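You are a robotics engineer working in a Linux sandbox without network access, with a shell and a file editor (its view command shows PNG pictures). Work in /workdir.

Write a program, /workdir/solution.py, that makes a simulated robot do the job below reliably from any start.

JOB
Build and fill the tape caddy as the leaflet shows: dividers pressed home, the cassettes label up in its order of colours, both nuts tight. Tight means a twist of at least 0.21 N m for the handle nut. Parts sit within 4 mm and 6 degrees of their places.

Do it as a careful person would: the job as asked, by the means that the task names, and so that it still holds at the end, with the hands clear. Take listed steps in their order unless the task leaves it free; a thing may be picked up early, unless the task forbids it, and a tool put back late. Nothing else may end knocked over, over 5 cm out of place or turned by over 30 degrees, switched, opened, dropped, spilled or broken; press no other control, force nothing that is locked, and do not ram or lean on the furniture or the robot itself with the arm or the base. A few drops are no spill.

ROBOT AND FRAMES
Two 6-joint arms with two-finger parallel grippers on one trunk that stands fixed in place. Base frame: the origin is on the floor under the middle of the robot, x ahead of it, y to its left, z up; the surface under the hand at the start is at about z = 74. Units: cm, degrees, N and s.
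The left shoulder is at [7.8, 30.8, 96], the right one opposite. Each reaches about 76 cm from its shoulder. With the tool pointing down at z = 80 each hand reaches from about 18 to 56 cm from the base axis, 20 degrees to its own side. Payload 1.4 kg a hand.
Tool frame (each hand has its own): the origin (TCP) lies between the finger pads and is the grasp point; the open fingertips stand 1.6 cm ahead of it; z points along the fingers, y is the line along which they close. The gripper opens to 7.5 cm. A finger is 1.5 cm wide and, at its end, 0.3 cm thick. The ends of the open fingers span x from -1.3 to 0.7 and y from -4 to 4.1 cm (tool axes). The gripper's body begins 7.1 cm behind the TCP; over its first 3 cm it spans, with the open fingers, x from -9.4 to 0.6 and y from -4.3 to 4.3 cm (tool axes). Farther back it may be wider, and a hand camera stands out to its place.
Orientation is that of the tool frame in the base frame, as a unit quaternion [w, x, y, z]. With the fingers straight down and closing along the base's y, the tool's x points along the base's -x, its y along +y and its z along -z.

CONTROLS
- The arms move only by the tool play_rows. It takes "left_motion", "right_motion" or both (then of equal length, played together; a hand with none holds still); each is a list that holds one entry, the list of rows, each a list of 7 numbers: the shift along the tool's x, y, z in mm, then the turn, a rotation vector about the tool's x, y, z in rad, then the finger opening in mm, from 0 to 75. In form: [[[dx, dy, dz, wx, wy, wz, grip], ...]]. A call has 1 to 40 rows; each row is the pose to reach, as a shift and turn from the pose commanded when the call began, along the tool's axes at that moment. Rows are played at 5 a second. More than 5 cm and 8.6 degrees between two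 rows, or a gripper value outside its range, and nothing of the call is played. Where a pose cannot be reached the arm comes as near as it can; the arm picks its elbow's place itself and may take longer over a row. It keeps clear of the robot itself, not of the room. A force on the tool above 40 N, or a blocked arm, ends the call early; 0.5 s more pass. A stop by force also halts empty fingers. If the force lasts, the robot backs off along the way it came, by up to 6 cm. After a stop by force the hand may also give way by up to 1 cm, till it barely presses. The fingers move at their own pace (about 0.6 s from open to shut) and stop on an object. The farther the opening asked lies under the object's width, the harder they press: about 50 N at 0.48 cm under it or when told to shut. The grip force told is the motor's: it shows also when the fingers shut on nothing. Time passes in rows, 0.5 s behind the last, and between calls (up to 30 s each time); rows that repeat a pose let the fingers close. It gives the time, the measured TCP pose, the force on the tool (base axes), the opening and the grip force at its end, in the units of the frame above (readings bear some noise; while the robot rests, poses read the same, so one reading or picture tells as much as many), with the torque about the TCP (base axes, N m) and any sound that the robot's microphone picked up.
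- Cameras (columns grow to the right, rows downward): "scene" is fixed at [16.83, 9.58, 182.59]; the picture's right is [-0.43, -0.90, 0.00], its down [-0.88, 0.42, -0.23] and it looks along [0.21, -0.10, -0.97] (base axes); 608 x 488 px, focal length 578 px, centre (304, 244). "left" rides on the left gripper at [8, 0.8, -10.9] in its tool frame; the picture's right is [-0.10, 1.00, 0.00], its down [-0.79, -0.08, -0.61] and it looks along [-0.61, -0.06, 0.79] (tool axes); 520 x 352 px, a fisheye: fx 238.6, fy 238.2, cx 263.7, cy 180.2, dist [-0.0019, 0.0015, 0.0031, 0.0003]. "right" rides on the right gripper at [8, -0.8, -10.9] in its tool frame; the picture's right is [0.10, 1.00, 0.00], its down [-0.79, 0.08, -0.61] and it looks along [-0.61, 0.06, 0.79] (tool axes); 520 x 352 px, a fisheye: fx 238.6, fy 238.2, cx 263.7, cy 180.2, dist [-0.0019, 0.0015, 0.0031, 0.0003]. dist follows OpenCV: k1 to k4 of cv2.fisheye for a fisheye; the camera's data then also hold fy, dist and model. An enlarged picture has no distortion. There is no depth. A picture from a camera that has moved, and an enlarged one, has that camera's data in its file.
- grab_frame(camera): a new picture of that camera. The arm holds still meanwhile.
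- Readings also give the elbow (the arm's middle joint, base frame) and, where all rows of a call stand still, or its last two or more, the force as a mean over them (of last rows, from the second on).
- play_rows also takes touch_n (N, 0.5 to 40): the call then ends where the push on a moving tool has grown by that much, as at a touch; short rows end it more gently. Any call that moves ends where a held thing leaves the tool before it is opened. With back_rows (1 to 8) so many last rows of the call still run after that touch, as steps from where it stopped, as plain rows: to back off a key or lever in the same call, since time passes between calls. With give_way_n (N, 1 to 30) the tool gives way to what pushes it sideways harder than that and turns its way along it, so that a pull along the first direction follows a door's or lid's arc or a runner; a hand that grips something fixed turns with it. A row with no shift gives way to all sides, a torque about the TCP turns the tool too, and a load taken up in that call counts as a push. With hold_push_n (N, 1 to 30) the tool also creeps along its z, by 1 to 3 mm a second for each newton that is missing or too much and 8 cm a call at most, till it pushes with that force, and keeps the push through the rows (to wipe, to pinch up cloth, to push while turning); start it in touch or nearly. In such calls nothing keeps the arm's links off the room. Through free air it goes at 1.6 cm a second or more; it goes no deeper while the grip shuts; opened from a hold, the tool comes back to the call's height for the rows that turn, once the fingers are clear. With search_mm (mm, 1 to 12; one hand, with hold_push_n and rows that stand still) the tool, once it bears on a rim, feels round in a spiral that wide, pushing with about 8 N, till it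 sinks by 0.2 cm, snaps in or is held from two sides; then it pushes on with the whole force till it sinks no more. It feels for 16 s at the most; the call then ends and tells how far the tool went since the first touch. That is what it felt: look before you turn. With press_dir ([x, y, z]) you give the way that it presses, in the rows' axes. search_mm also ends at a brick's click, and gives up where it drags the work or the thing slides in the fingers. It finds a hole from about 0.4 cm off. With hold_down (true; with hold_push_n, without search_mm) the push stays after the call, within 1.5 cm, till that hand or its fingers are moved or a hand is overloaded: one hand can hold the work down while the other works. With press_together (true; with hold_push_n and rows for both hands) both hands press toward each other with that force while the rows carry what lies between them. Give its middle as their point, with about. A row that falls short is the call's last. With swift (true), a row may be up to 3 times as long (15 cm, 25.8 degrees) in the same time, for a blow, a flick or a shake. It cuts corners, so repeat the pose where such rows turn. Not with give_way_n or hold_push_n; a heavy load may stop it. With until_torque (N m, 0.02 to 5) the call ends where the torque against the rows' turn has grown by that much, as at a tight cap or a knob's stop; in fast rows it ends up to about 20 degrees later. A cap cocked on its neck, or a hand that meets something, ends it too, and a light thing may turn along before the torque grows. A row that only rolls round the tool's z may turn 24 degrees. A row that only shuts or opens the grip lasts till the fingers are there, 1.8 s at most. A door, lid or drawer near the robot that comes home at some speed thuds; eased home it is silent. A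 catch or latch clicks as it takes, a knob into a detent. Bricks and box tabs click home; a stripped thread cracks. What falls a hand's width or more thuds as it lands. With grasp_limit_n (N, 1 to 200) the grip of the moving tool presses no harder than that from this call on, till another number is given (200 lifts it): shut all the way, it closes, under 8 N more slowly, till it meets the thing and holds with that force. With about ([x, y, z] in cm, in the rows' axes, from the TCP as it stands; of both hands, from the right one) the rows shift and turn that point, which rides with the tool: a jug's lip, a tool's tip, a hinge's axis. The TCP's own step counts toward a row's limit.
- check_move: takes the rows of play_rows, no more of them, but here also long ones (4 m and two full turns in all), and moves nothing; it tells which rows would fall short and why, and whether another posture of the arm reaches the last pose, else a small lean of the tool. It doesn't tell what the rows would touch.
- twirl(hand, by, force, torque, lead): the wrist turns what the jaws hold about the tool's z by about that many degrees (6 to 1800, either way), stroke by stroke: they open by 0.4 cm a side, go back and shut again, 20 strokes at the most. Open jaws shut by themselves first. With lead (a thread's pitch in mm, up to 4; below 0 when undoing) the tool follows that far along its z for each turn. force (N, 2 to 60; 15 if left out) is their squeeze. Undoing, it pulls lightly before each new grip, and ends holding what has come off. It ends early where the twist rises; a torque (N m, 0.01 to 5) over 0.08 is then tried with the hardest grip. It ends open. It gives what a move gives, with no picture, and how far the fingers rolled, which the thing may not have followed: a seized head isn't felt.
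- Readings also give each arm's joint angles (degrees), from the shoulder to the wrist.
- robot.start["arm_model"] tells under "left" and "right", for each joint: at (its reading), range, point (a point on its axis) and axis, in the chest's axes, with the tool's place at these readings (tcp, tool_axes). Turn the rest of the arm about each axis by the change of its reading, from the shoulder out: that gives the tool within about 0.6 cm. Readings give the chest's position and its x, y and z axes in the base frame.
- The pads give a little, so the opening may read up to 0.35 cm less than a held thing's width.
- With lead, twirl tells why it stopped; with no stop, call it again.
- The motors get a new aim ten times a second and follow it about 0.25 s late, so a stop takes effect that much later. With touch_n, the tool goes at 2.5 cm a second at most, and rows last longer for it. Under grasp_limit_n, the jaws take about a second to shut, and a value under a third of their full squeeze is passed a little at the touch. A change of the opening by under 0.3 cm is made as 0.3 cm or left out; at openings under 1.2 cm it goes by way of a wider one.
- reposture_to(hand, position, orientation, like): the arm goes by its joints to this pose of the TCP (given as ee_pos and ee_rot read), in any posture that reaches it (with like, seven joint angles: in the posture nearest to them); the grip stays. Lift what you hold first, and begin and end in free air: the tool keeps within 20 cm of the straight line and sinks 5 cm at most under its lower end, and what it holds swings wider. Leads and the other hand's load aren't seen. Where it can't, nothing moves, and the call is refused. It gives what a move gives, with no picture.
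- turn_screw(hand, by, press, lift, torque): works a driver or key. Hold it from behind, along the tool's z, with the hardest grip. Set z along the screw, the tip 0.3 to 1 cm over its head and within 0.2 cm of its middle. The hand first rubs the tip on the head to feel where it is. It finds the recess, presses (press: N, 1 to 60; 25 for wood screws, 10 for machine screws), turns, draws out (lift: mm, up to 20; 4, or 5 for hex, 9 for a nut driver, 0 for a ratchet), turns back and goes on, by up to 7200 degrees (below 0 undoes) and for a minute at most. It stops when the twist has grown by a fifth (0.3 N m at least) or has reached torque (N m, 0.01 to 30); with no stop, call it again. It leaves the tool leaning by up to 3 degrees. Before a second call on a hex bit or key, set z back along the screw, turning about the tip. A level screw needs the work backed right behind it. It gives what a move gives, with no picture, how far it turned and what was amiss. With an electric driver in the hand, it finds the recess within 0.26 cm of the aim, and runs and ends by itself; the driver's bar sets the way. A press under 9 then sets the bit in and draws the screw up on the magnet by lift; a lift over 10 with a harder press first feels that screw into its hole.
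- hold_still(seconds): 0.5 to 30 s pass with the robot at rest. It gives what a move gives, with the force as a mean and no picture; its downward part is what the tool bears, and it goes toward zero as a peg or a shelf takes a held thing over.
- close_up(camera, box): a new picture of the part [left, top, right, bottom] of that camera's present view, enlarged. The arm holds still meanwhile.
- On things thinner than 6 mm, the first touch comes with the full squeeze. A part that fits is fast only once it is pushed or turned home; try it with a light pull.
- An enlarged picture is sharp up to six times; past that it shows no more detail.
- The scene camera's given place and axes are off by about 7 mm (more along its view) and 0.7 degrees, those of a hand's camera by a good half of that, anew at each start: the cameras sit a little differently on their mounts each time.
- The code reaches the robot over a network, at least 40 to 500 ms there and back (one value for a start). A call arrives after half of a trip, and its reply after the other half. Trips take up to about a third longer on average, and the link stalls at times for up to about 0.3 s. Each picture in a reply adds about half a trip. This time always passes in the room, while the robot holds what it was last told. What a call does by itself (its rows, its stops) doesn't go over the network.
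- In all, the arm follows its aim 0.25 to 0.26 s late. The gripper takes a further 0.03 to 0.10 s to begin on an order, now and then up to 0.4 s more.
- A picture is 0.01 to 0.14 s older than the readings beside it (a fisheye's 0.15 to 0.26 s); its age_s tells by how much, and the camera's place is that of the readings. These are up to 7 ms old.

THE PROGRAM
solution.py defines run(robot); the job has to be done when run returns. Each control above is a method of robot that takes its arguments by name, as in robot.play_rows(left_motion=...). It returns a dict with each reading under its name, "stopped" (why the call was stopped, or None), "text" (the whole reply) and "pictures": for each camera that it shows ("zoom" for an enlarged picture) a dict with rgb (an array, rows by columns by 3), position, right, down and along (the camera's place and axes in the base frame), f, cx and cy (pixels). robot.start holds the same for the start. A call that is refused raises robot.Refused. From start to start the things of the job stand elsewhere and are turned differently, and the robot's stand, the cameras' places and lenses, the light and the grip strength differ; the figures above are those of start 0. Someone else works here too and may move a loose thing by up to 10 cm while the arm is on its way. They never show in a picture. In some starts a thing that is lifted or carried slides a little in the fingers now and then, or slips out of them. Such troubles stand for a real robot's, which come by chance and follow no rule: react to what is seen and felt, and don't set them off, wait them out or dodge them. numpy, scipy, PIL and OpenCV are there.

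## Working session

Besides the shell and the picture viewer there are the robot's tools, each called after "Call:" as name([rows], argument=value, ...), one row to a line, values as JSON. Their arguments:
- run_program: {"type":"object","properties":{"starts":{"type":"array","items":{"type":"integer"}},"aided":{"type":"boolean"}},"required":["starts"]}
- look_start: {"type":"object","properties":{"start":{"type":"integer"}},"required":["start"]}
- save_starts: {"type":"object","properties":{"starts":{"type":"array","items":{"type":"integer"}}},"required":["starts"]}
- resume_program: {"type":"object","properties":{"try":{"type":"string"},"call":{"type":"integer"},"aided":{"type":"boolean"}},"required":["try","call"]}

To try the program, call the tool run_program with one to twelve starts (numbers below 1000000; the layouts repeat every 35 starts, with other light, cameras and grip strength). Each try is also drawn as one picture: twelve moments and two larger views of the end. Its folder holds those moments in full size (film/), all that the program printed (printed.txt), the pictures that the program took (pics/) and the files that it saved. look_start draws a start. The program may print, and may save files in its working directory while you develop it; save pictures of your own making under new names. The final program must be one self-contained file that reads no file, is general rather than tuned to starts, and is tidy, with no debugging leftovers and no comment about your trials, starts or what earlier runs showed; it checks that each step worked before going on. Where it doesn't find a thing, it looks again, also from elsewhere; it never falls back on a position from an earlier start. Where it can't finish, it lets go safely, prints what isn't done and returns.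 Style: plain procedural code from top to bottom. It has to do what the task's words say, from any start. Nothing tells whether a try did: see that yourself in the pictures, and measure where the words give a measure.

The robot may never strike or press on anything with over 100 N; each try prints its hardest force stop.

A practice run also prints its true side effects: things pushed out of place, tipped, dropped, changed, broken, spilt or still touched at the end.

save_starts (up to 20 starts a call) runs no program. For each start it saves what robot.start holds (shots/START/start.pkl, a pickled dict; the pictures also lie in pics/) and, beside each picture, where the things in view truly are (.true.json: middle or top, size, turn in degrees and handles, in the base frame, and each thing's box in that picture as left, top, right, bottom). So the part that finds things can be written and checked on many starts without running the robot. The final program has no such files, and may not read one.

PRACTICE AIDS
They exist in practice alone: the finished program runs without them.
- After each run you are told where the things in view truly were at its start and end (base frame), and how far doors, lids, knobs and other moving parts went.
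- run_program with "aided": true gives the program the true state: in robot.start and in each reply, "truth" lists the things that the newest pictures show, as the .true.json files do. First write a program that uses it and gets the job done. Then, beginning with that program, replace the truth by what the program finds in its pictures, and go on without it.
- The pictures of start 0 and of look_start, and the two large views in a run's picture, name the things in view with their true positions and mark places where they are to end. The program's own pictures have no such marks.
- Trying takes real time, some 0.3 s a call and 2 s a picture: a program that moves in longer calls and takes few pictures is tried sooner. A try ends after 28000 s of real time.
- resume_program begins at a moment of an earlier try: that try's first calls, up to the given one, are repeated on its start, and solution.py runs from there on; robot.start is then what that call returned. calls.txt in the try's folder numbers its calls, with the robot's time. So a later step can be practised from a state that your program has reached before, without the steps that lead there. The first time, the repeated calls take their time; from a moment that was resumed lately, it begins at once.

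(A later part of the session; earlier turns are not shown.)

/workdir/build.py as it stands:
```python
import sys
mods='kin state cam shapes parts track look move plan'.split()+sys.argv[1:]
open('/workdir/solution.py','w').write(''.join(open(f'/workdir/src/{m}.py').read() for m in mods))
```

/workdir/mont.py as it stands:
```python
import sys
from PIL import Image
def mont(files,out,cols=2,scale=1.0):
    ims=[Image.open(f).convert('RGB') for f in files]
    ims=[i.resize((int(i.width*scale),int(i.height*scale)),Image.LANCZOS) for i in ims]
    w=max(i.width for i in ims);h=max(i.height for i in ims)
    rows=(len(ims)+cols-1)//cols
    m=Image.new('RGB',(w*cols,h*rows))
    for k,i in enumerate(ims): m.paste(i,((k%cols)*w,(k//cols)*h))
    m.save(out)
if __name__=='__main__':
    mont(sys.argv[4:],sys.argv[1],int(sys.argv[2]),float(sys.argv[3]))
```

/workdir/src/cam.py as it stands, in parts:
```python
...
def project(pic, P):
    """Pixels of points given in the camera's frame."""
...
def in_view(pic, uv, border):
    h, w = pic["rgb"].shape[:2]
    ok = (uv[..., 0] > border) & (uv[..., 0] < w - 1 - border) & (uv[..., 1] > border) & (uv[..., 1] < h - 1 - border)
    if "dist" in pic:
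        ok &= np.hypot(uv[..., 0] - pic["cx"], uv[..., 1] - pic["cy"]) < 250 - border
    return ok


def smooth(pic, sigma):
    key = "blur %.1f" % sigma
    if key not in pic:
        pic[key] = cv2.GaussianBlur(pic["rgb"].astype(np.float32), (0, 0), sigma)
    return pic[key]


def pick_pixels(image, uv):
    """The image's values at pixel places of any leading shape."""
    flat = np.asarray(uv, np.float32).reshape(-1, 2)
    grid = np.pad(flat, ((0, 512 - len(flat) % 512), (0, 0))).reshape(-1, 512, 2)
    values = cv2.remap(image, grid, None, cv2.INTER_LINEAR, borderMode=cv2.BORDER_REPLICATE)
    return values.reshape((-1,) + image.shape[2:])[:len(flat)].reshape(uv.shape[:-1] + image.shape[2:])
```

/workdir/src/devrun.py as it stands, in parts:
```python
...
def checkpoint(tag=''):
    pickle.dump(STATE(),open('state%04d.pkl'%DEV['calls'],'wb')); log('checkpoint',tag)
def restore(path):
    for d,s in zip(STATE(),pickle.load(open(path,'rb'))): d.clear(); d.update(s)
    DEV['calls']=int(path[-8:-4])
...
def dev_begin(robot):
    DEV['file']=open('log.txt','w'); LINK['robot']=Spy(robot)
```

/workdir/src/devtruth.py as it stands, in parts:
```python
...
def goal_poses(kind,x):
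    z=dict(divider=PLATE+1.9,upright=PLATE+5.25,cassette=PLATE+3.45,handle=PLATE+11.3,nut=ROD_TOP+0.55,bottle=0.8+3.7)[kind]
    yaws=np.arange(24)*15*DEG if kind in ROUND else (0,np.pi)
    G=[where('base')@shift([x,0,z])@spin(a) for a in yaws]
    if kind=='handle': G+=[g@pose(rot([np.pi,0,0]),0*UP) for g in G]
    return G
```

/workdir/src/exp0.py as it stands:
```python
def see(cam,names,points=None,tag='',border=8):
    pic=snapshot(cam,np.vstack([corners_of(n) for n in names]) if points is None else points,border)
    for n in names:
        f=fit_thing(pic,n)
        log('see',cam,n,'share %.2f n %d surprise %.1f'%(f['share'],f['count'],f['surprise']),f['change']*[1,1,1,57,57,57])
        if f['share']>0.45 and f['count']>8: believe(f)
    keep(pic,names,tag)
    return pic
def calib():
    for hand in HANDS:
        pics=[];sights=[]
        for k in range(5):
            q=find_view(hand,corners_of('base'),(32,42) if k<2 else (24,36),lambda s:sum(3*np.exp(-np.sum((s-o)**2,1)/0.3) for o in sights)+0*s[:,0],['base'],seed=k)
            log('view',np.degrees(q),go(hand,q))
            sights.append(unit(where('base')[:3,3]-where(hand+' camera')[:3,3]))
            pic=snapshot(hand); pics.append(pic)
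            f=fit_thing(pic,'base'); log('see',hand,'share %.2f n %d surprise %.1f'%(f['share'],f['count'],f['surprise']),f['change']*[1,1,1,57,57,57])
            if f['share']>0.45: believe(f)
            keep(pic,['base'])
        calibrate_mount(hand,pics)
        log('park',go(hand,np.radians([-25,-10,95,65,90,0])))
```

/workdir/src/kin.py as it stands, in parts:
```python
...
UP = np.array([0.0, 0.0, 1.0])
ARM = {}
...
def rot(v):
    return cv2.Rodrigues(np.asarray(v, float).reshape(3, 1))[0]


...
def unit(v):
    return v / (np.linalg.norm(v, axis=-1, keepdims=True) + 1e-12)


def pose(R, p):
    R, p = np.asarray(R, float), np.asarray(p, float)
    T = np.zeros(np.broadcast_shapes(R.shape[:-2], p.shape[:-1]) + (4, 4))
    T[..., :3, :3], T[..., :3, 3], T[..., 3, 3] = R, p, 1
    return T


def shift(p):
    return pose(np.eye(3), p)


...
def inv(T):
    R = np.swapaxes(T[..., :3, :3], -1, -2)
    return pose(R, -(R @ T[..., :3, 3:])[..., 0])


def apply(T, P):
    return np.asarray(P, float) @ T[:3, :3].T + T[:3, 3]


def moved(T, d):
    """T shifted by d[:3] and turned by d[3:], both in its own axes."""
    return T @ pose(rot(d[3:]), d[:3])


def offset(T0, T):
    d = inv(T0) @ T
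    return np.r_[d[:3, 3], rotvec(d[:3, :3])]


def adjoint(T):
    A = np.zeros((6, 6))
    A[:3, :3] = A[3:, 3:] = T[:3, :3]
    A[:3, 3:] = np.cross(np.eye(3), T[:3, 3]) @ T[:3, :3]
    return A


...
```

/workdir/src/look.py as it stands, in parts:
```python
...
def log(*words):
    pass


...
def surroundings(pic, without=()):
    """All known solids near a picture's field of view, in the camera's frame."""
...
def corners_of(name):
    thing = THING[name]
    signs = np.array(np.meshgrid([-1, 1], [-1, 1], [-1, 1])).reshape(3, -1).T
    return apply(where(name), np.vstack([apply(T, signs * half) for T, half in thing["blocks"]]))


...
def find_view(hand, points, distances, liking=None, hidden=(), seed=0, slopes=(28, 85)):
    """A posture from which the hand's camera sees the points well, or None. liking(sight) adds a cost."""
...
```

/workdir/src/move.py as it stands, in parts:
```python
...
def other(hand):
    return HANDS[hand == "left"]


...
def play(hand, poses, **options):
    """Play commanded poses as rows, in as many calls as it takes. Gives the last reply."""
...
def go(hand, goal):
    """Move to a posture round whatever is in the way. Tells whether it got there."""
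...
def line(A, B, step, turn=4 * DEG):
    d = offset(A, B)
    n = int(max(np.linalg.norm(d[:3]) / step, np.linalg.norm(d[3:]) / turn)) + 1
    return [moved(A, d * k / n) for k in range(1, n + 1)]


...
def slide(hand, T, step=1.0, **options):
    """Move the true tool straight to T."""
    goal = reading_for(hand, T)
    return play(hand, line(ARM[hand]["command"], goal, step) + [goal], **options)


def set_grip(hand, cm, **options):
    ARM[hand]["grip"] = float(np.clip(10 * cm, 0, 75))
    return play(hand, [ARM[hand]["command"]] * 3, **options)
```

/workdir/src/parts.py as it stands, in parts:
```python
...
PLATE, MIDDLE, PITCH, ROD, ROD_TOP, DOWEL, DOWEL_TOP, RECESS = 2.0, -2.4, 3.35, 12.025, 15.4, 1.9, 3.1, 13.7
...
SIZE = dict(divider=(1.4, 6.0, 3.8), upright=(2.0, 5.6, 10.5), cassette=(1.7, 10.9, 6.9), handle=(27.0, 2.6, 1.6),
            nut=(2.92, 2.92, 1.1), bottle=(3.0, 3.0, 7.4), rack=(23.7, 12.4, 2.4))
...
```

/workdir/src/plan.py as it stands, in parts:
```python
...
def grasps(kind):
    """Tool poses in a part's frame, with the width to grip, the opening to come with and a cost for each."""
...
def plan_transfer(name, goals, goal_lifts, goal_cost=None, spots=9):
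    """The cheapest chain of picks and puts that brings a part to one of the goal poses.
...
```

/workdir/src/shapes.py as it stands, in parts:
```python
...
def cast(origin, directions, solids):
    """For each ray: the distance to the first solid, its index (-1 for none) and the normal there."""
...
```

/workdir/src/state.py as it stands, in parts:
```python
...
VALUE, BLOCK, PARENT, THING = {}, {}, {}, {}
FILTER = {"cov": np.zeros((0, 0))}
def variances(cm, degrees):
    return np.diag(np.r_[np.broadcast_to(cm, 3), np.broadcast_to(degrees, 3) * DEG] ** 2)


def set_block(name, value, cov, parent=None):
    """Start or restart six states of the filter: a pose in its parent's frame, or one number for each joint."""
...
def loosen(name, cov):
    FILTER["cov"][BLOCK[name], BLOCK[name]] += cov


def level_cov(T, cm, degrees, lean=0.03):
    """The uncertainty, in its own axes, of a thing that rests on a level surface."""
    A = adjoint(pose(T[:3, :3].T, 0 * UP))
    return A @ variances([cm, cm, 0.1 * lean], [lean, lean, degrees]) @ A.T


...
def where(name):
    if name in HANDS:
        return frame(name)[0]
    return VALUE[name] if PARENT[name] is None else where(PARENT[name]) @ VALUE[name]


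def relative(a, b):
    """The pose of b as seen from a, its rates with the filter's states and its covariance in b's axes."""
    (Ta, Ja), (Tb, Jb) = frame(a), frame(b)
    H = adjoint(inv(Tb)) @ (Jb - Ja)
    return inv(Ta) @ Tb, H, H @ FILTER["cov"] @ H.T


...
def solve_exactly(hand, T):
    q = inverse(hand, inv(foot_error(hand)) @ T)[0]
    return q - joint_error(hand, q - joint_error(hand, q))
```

```bash
cd /workdir && cat >> src/state.py <<'E'


def turn_block(name, F):
    """Give a thing other axes, turned by F, without changing what is known of it."""
    A, own, P = adjoint(inv(F)), BLOCK[name], FILTER["cov"]
    VALUE[name] = VALUE[name] @ F
    P[own, :] = A @ P[own, :]
    P[:, own] = P[:, own] @ A.T
E
cat >> src/look.py <<'E'


def read_holes(pic, name):
    """Find which face of a divider or an upright has the dowel holes, and make that its bottom."""
    T = relative(pic["camera"] + " camera", name)[0]
    solids, top = surroundings(pic, [name]), SIZE[THING[name]["kind"]][2] / 2
    for side in (-1, 1):
        spots = np.array([[(dx, y + dy, side * top) for dx in (-0.1, 0, 0.1) for dy in (-0.1, 0, 0.1)]
                          for y in (-DOWEL, DOWEL, -1.0, 1.0)])
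        P = apply(T, spots)
        dist, uv = np.linalg.norm(P, axis=-1), project(pic, P)
        facing = -side * unit(P[0, 4]) @ T[:3, 2]
        seen = in_view(pic, uv[:, 4], 4) & (cast(0 * UP, unit(P[:, 4]), solids)[0] > dist[:, 4] - 0.3)
        if facing < 0.3 or facing * pic["f"] / dist.mean() < 7:
            continue
        light = pick_pixels(smooth(pic, 0.8), uv).sum(-1).mean(-1)
        ratios = [light[k] / light[k + 2] for k in (0, 1) if seen[k] and seen[k + 2]]
        log("holes", name, side, facing, np.array(ratios))
        if ratios and (max(ratios) < 0.72 or min(ratios) > 0.86):
            if (max(ratios) < 0.72) == (side > 0):
                turn_block(name, pose(rot([np.pi, 0, 0]), 0 * UP))
            THING[name]["oriented"] = True
            return
E
cat >> src/exp0.py <<'E'
def err(hand,T):
    W=where(hand); return np.r_[(W[:3,3]-T[:3,3])*10,np.degrees(W[:3,:3]@offset(T,W)[3:])]
def settle(hand,T,tol=0.07,n=4):
    for k in range(n):
        e=err(hand,T)
        if np.linalg.norm(e[:2])<tol*10 and abs(e[2])<1.5 and np.abs(e[3:]).max()<0.6: break
        play(hand,[moved(ARM[hand]['command'],0.7*offset(where(hand),T))]*2)
    log('settled',k,err(hand,T))
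def nudge(hand,T,step=0.5,**o):
    goal=ARM[hand]['command']@inv(where(hand))@T
    return play(hand,line(ARM[hand]['command'],goal,step)+[goal],**o)
def up(h): return shift(h*UP)
def tell(tag,r,hand):
    log(tag,'pos',where(hand)[:3,3],'F',np.array(r.get(hand+'_mean force',r[hand+'_force'])),'M',np.array(r[hand+'_wrist_torque']),'gap',r[hand+'_finger_gap'],'grip',r[hand+'_grip_force'])
def pick(hand,name,g,force=30):
    kind=THING[name]['kind']; G,width,opening,_=grasps(kind)
    ARM[hand]['grip']=opening[g]*10
    log('go',go(hand,solve_exactly(hand,up(3.5)@where(name)@G[g])))
    see(hand,[name],tag='hover',border=14)
    T=where(name)@G[g]
    nudge(hand,up(1.5)@T,1.0); settle(hand,up(1.5)@T,0.12,2)
    r=nudge(hand,T,touch_n=10); tell('down',r,hand); log(err(hand,T))
    see(hand,[name],tag='low')
    r=set_grip(hand,0,grasp_limit_n=force); tell('shut',r,hand)
    rel=relative(hand,name)[0]
    i=np.argmax(np.abs(rel[1,:3])); ax=rel[:3,i]*np.sign(rel[1,i]); log('rel y',rel[1,3],'axis',ax)
    rel=pose(rot(np.cross(ax,[0,1,0]))@rel[:3,:3],rel[:3,3]*[1,0,1])
    A=adjoint(pose(rel[:3,:3].T,0*UP))
    set_block(name,rel,A@variances([0.1,0.04,0.1],[0.5,1.5,0.5])@A.T,hand); ARM[hand]['held']=name
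    r=slide(hand,up(3.5)@T); tell('lifted',r,hand)
    see(hand,[name],tag='held')
def put(hand,name,Tg,opening):
    T=Tg@inv(VALUE[name])
    log('go',go(hand,solve_exactly(hand,up(3.0)@T)))
    r=nudge(hand,up(0.5)@T,1.0); tell('above',r,hand)
    r=nudge(hand,up(-0.3)@T,0.15,touch_n=5); tell('touch',r,hand); log('part z err',where(name)[2,3]-Tg[2,3])
    r=set_grip(hand,opening); tell('open',r,hand)
    W=where(name); Tn=pose(Tg[:3,:3],[*W[:2,3],Tg[2,3]])
    set_block(name,Tn,level_cov(Tn,0.2,2.0)); ARM[hand]['held']=None
    slide(hand,up(3.5)@where(hand))
    see(hand,[name],tag='put',border=14)
def observe(hand,names,points):
    o=other(hand); mine=unit(points.mean(0)-where(hand+' camera')[:3,3])
    q=find_view(o,points,(20,32),lambda s:3*np.abs(s@mine)**2,names,slopes=(20,70))
    log('observer',None if q is None else go(o,q))
PARK=np.radians([-25,-10,95,65,90,0])
E
cat > src/exp2.py <<'E'
def run(robot):
    dev_begin(robot); restore('/workdir/runs/009_start0/state0023.pkl')
    name='divider 3'; hand='right'
    n=where(name)[:3,2]
    go(hand,find_view(hand,corners_of(name),(16,24),lambda s:4*(np.abs(s@n)<0.55),[name]))
    pic=see(hand,[name]); read_holes(pic,name); log(THING[name].get('oriented'))
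    x=MIDDLE+PITCH*0.5
    for step in range(4):
        cost,chain=plan_transfer(name,goal_poses('divider',x),(0,1.5,4.5),lambda h,T,G:2.0*(np.abs(G[:,0,1])<0.9)+1.5*(1+(T@G)[:,2,2]))
        log('plan',cost,[(h,g,T[:3,3],T[2,:3],goal) for h,g,T,goal in chain])
        hand,g,Tg,goal=chain[0]
        go(other(hand),PARK)
        pick(hand,name,g)
        if goal: break
        put(hand,name,Tg,grasps('divider')[2][g])
    rel=inv(where('base'))@Tg
    tool=lambda h:up(h)@where('base')@rel@inv(VALUE[name])
    log('go',go(hand,solve_exactly(hand,tool(4.5))))
    pts=lambda:np.vstack([corners_of(name),apply(where('base'),[[x+a,b,2] for a in(-4.5,4.5) for b in(-6.6,6.6)])])
    nudge(hand,tool(1.7),1.0)
    observe(hand,[name,'base'],pts())
    see(hand,['base',name],pts(),'own'); see(other(hand),['base',name],pts(),'obs')
    settle(hand,tool(1.45))
    see(hand,['base',name],pts(),'own'); see(other(hand),['base',name],pts(),'obs')
    settle(hand,tool(1.45))
    checkpoint()
    for h in (1.1,0.8,0.5,0.2,0,-0.2,-0.4,-0.6):
        c=up(h-(1.45 if h==1.1 else last))@ARM[hand]['command']; last=h
        r=play(hand,[c]*3); tell('h %.1f'%h,r,hand); log('   part',offset(where('base')@rel,where(name))*[10,10,10,57,57,57])
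    loosen(name,variances(0.1,2))
    see(other(hand),['base',name],pts(),'obs'); log('   part',offset(where('base')@rel,where(name))*[10,10,10,57,57,57])
E
python build.py devrun devtruth exp0 exp2
```

```text
(no output)
```

Call:
resume_program(try="009_start0", call=23)

```text
start 0: the program ran to its end; ended at 145 s after 45 calls; force stops 0; side effects: tc divider3 is still touched; picture: runs/011_start0/film.png
truly, at the start (base frame, cm): caddy base middle [45.0, -1.0, 81.7], turned -90.0 degrees; caddy upright middle [44.5, -25.1, 79.2], turned -116.0 degrees; caddy upright middle [44.5, -33.1, 79.2], turned -112.0 degrees; caddy handle middle [32.9, -5.9, 74.8], turned 80.0 degrees; head cleaner bottle middle [31.7, -24.2, 77.7], turned -170.0 degrees; green cassette middle [36.6, 28.6, 78.0], turned -83.0 degrees; red cassette middle [35.3, 38.4, 78.0], turned -83.0 degrees; blue cassette middle [37.4, 22.0, 78.0], turned -83.0 degrees; yellow cassette middle [36.1, 31.8, 78.0], turned -83.0 degrees; purple cassette middle [34.9, 41.6, 78.0], turned -83.0 degrees; orange cassette middle [37.0, 25.3, 78.0], turned -83.0 degrees; black cassette middle [35.7, 35.1, 78.0], turned -83.0 degrees; tape divider middle [38.0, -24.4, 74.7], turned 0.0 degrees; tape divider middle [54.5, -38.0, 74.7], turned 166.0 degrees; tape divider middle [31.2, -31.5, 74.7], turned -102.0 degrees; tape divider middle [57.1, 4.8, 74.7], turned 44.0 degrees
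truly, at the end (base frame, cm): caddy base middle [45.0, -1.0, 81.7], turned -90.0 degrees; caddy upright middle [44.5, -25.1, 79.2], turned -116.0 degrees; caddy upright middle [44.5, -33.1, 79.2], turned -112.0 degrees; caddy handle middle [32.9, -5.9, 74.8], turned 80.0 degrees; green cassette middle [36.6, 28.6, 78.0], turned -83.0 degrees; red cassette middle [35.3, 38.4, 78.0], turned -83.0 degrees; blue cassette middle [37.4, 22.0, 78.0], turned -83.0 degrees; yellow cassette middle [36.1, 31.8, 78.0], turned -83.0 degrees; purple cassette middle [34.9, 41.6, 78.0], turned -83.0 degrees; orange cassette middle [37.0, 25.3, 78.0], turned -83.0 degrees; black cassette middle [35.7, 35.1, 78.0], turned -83.0 degrees; tape divider middle [38.0, -24.4, 74.7], turned 0.0 degrees; tape divider middle [54.5, -38.0, 74.7], turned 166.0 degrees; tape divider middle [45.0, -0.2, 78.0], turned 90.0 degrees; tape divider middle [57.1, 4.8, 74.7], turned 44.0 degrees; tape divider middle [54.0, -23.9, 74.7], turned 124.0 degrees
```

```bash
cd /workdir; cat runs/011_start0/log.txt; python mont.py v/a.png 4 0.7 runs/011_start0/o*.jpg
```

```text
[25 62s 4] close_up ODD {'5.49 times; it has an f, cx and cy of its own': ''}
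[25 62s 4] see right divider 3 share 0.97 n 150 surprise 3.0 [-0.08  0.11 -0.14 -0.09  0.04  0.47]
[25 62s 4] holes divider 3 1 0.551 [1.03 0.99]
[25 62s 4] True
[25 62s 12] plan 4.06 [('right', np.int64(4273), array([ 43.5, -48. ,  75.9]), array([0., 0., 1.]), np.False_), ('right', np.int64(2792), array([45.01, -0.31, 77.9 ]), array([-0., -0.,  1.]), np.True_)]
[27 78s 20] go True
[28 78s 21] close_up ODD {'4.37 times; it has an f, cx and cy of its own': ''}
[28 78s 21] see right divider 3 share 1.00 n 90 surprise 2.1 [-0.03 -0.07  0.09 -0.24 -0.11  0.04]
[29 80s 21] settled 0 [-0.44  0.46 -0.25  0.05  0.27  0.18]
[30 82s 22] play_rows ODD {'stopped': "stopped in row 4 (right hand): the force on the tool changed by as much as was asked; the commanded pose now lies on the row's line, as far along as the tool got", 'stopped in row 4 (right hand)': "the force on the tool changed by as much as was asked; the commanded pose now lies on the row's line, as far along as the tool got"}
[30 82s 22] down pos [ 30.84 -32.41  76.69] F [ 0.1 -1.4  0.6] M [-0.2  -0.11 -0.04] gap 7.5 grip 0
[30 82s 22] [-1.31  1.16  8.24  0.71 -0.6   0.19]
[31 82s 23] close_up ODD {'4.22 times; it has an f, cx and cy of its own': ''}
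[31 82s 23] see right divider 3 share 1.00 n 100 surprise 5.8 [-0.04 -0.01 -0.08 -0.28  0.04 -0.06]
[32 84s 25] shut pos [ 30.94 -32.52  76.63] F [ 0.05 -0.97  0.96] M [-0.04 -0.09 -0.03] gap 5.94 grip 27.5
[32 84s 25] rel y 0.0129 axis [-0.01  1.    0.01]
[33 86s 26] lifted pos [ 31.03 -32.55  79.28] F [-0.5  0.3 -0.9] M [0.01 0.02 0.01] gap 5.94 grip 27.7
[34 86s 27] close_up ODD {'4.21 times; it has an f, cx and cy of its own': ''}
[34 86s 27] see right divider 3 share 1.00 n 73 surprise 0.2 [ 0.   -0.01 -0.02 -0.19 -0.2  -0.05]
[35 92s 33] go True
[36 94s 34] above pos [ 42.57 -46.33  77.36] F [-0.8  0.5  1.7] M [0.   0.04 0.01] gap 5.94 grip 27.6
[37 96s 36] play_rows ODD {'stopped': "stopped in row 6 (right hand): the force on the tool changed by as much as was asked; the commanded pose now lies on the row's line, as far along as the tool got", 'stopped in row 6 (right hand)': "the force on the tool changed by as much as was asked; the commanded pose now lies on the row's line, as far along as the tool got"}
[37 96s 36] touch pos [ 42.85 -46.64  77.04] F [-0.2  0.6  1.6] M [-0.04  0.06 -0.02] gap 5.94 grip 27.5
[37 96s 36] part z err 0.0888
[38 97s 37] open pos [ 42.78 -46.58  76.96] F [-0.44  0.04 -0.16] M [-0.03 -0.02  0.01] gap 7.5 grip 0
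[40 99s 39] close_up ODD {'3.63 times; it has an f, cx and cy of its own': ''}
[40 99s 39] see right divider 3 share 0.90 n 127 surprise 0.8 [ 0.08  0.08  0.08 -0.02 -0.18 -0.41]
[40 99s 39] plan 1.41 [('right', np.int64(2792), array([45.01, -0.31, 77.9 ]), array([-0., -0.,  1.]), np.True_)]
[42 106s 43] go True
[43 106s 43] close_up ODD {'3.80 times; it has an f, cx and cy of its own': ''}
[43 106s 43] see right divider 3 share 1.00 n 141 surprise 3.2 [ 0.11  0.03  0.02  0.4  -0.03 -0.69]
[44 108s 44] settled 0 [0.21 0.71 0.65 0.11 0.4  0.15]
[45 109s 45] down pos [ 43.78 -48.38  77.38] F [0.1 0.6 0.3] M [ 0.02  0.   -0.01] gap 2.95 grip 0
[45 109s 45] [ 1.33  0.15 -0.03 -0.23 -0.16  0.1 ]
[46 109s 46] close_up ODD {'3.76 times; it has an f, cx and cy of its own': ''}
[46 109s 46] see right divider 3 share 0.91 n 116 surprise 3.6 [-0.01  0.06  0.03  0.2  -0.15  0.11]
[47 112s 47] shut pos [ 43.68 -48.39  77.26] F [-0.23  0.27  0.32] M [ 0.    0.01 -0.06] gap 1.34 grip 29.2
[47 112s 47] rel y 0.0317 axis [-0.  1. -0.]
[48 114s 49] lifted pos [ 43.61 -48.36  80.52] F [ 0.   0.4 -1.1] M [ 0.   -0.01 -0.01] gap 1.34 grip 29.5
[49 114s 50] close_up ODD {'3.76 times; it has an f, cx and cy of its own': ''}
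[49 114s 50] see right divider 3 share 0.95 n 66 surprise 1.5 [-0.02  0.11  0.    0.64 -0.14 -0.13]
[50 121s 59] go True
[53 130s 69] observer True
[54 130s 70] close_up ODD {'2.15 times; it has an f, cx and cy of its own': ''}
[54 130s 70] see right base share 0.72 n 197 surprise 2.1 [-0.05 -0.13 -0.06 -0.17 -0.04  0.16]
[54 130s 70] see right divider 3 share 0.95 n 39 surprise 0.2 [-0.    0.    0.   -0.09 -0.01 -0.02]
[55 130s 71] close_up ODD {'3.62 times; it has an f, cx and cy of its own': ''}
[55 130s 71] see left base share 0.77 n 284 surprise 5.8 [ 0.21 -0.22 -0.12 -0.33 -0.09 -0.26]
[55 130s 71] see left divider 3 share 0.76 n 38 surprise 4.4 [ 0.02 -0.04  0.05 -0.13 -0.01 -0.11]
[57 133s 74] settled 2 [-0.52  0.08 -0.53 -0.05  0.09 -0.16]
[58 133s 75] close_up ODD {'2.18 times; it has an f, cx and cy of its own': ''}
[58 133s 75] see right base share 0.66 n 185 surprise 0.6 [-0.01  0.01  0.02  0.02 -0.02  0.  ]
[58 133s 75] see right divider 3 share 0.95 n 40 surprise 0.6 [-0.    0.02 -0.02 -0.    0.01  0.03]
[59 133s 76] close_up ODD {'3.64 times; it has an f, cx and cy of its own': ''}
[59 133s 76] see left base share 0.81 n 275 surprise 0.5 [ 0.01 -0.01 -0.   -0.01 -0.02 -0.05]
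[59 133s 76] see left divider 3 share 0.83 n 36 surprise 1.1 [ 0.01 -0.01  0.02 -0.13 -0.05  0.02]
[59 133s 76] settled 0 [-0.33 -0.2  -0.51 -0.15  0.07 -0.12]
[59 133s 76] checkpoint 
[60 135s 77] h 1.1 pos [44.82 -0.26 80.47] F [-0.64 -0.62  0.26] M [0.   0.05 0.  ] gap 1.34 grip 29.1
[60 135s 77]    part [-0.49  0.18 12.43 -0.05 -0.06 -0.15]
[61 136s 79] h 0.8 pos [44.83 -0.27 80.12] F [ 0.03 -0.22  0.51] M [0.   0.   0.04] gap 1.34 grip 29.5
[61 136s 79]    part [-0.45  0.29  8.92 -0.05 -0.06 -0.15]
[62 138s 81] h 0.5 pos [44.8  -0.27 79.79] F [-2.32 -1.95  0.13] M [-0.01  0.04  0.  ] gap 1.34 grip 28.8
[62 138s 81]    part [-0.41 -0.01  5.6  -0.06 -0.07 -0.15]
[63 139s 82] h 0.2 pos [44.81 -0.32 79.4 ] F [-0.4  -0.48 -0.15] M [-0.01  0.    0.02] gap 1.34 grip 29.6
[63 139s 82]    part [ 0.12  0.12  1.7   0.05 -0.07 -0.14]
[64 141s 84] h 0.0 pos [44.81 -0.31 79.38] F [-0.18 -0.29  0.  ] M [-0.01 -0.01  0.03] gap 1.34 grip 29.7
[64 141s 84]    part [ 0.03  0.12  1.49  0.05 -0.07 -0.14]
[65 142s 86] h -0.2 pos [44.79 -0.31 79.27] F [0.79 0.7  4.75] M [-0.06 -0.01 -0.03] gap 1.34 grip 29.3
[65 142s 86]    part [ 0.03 -0.08  0.39  0.05 -0.07 -0.14]
[66 143s 87] h -0.4 pos [44.79 -0.3  79.24] F [1.65 0.81 7.22] M [-0.04 -0.01  0.01] gap 1.34 grip 29.6
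[66 143s 87]    part [-0.06 -0.08  0.09  0.05 -0.07 -0.14]
[67 145s 89] h -0.6 pos [44.8  -0.31 79.18] F [0.95 0.31 8.87] M [-0.01  0.01  0.  ] gap 1.34 grip 28.8
[67 145s 89]    part [ 0.04  0.02 -0.52  0.05 -0.07 -0.14]
[68 145s 90] close_up ODD {'3.64 times; it has an f, cx and cy of its own': ''}
[68 145s 90] see left base share 0.82 n 262 surprise 0.2 [-0.   -0.01 -0.01 -0.01 -0.01 -0.03]
[68 145s 90] see left divider 3 share 0.76 n 29 surprise 1.3 [-0.04  0.    0.11 -0.97 -0.74  0.03]
[68 145s 90]    part [-0.13  0.05  0.41 -0.92 -0.8  -0.11]
```

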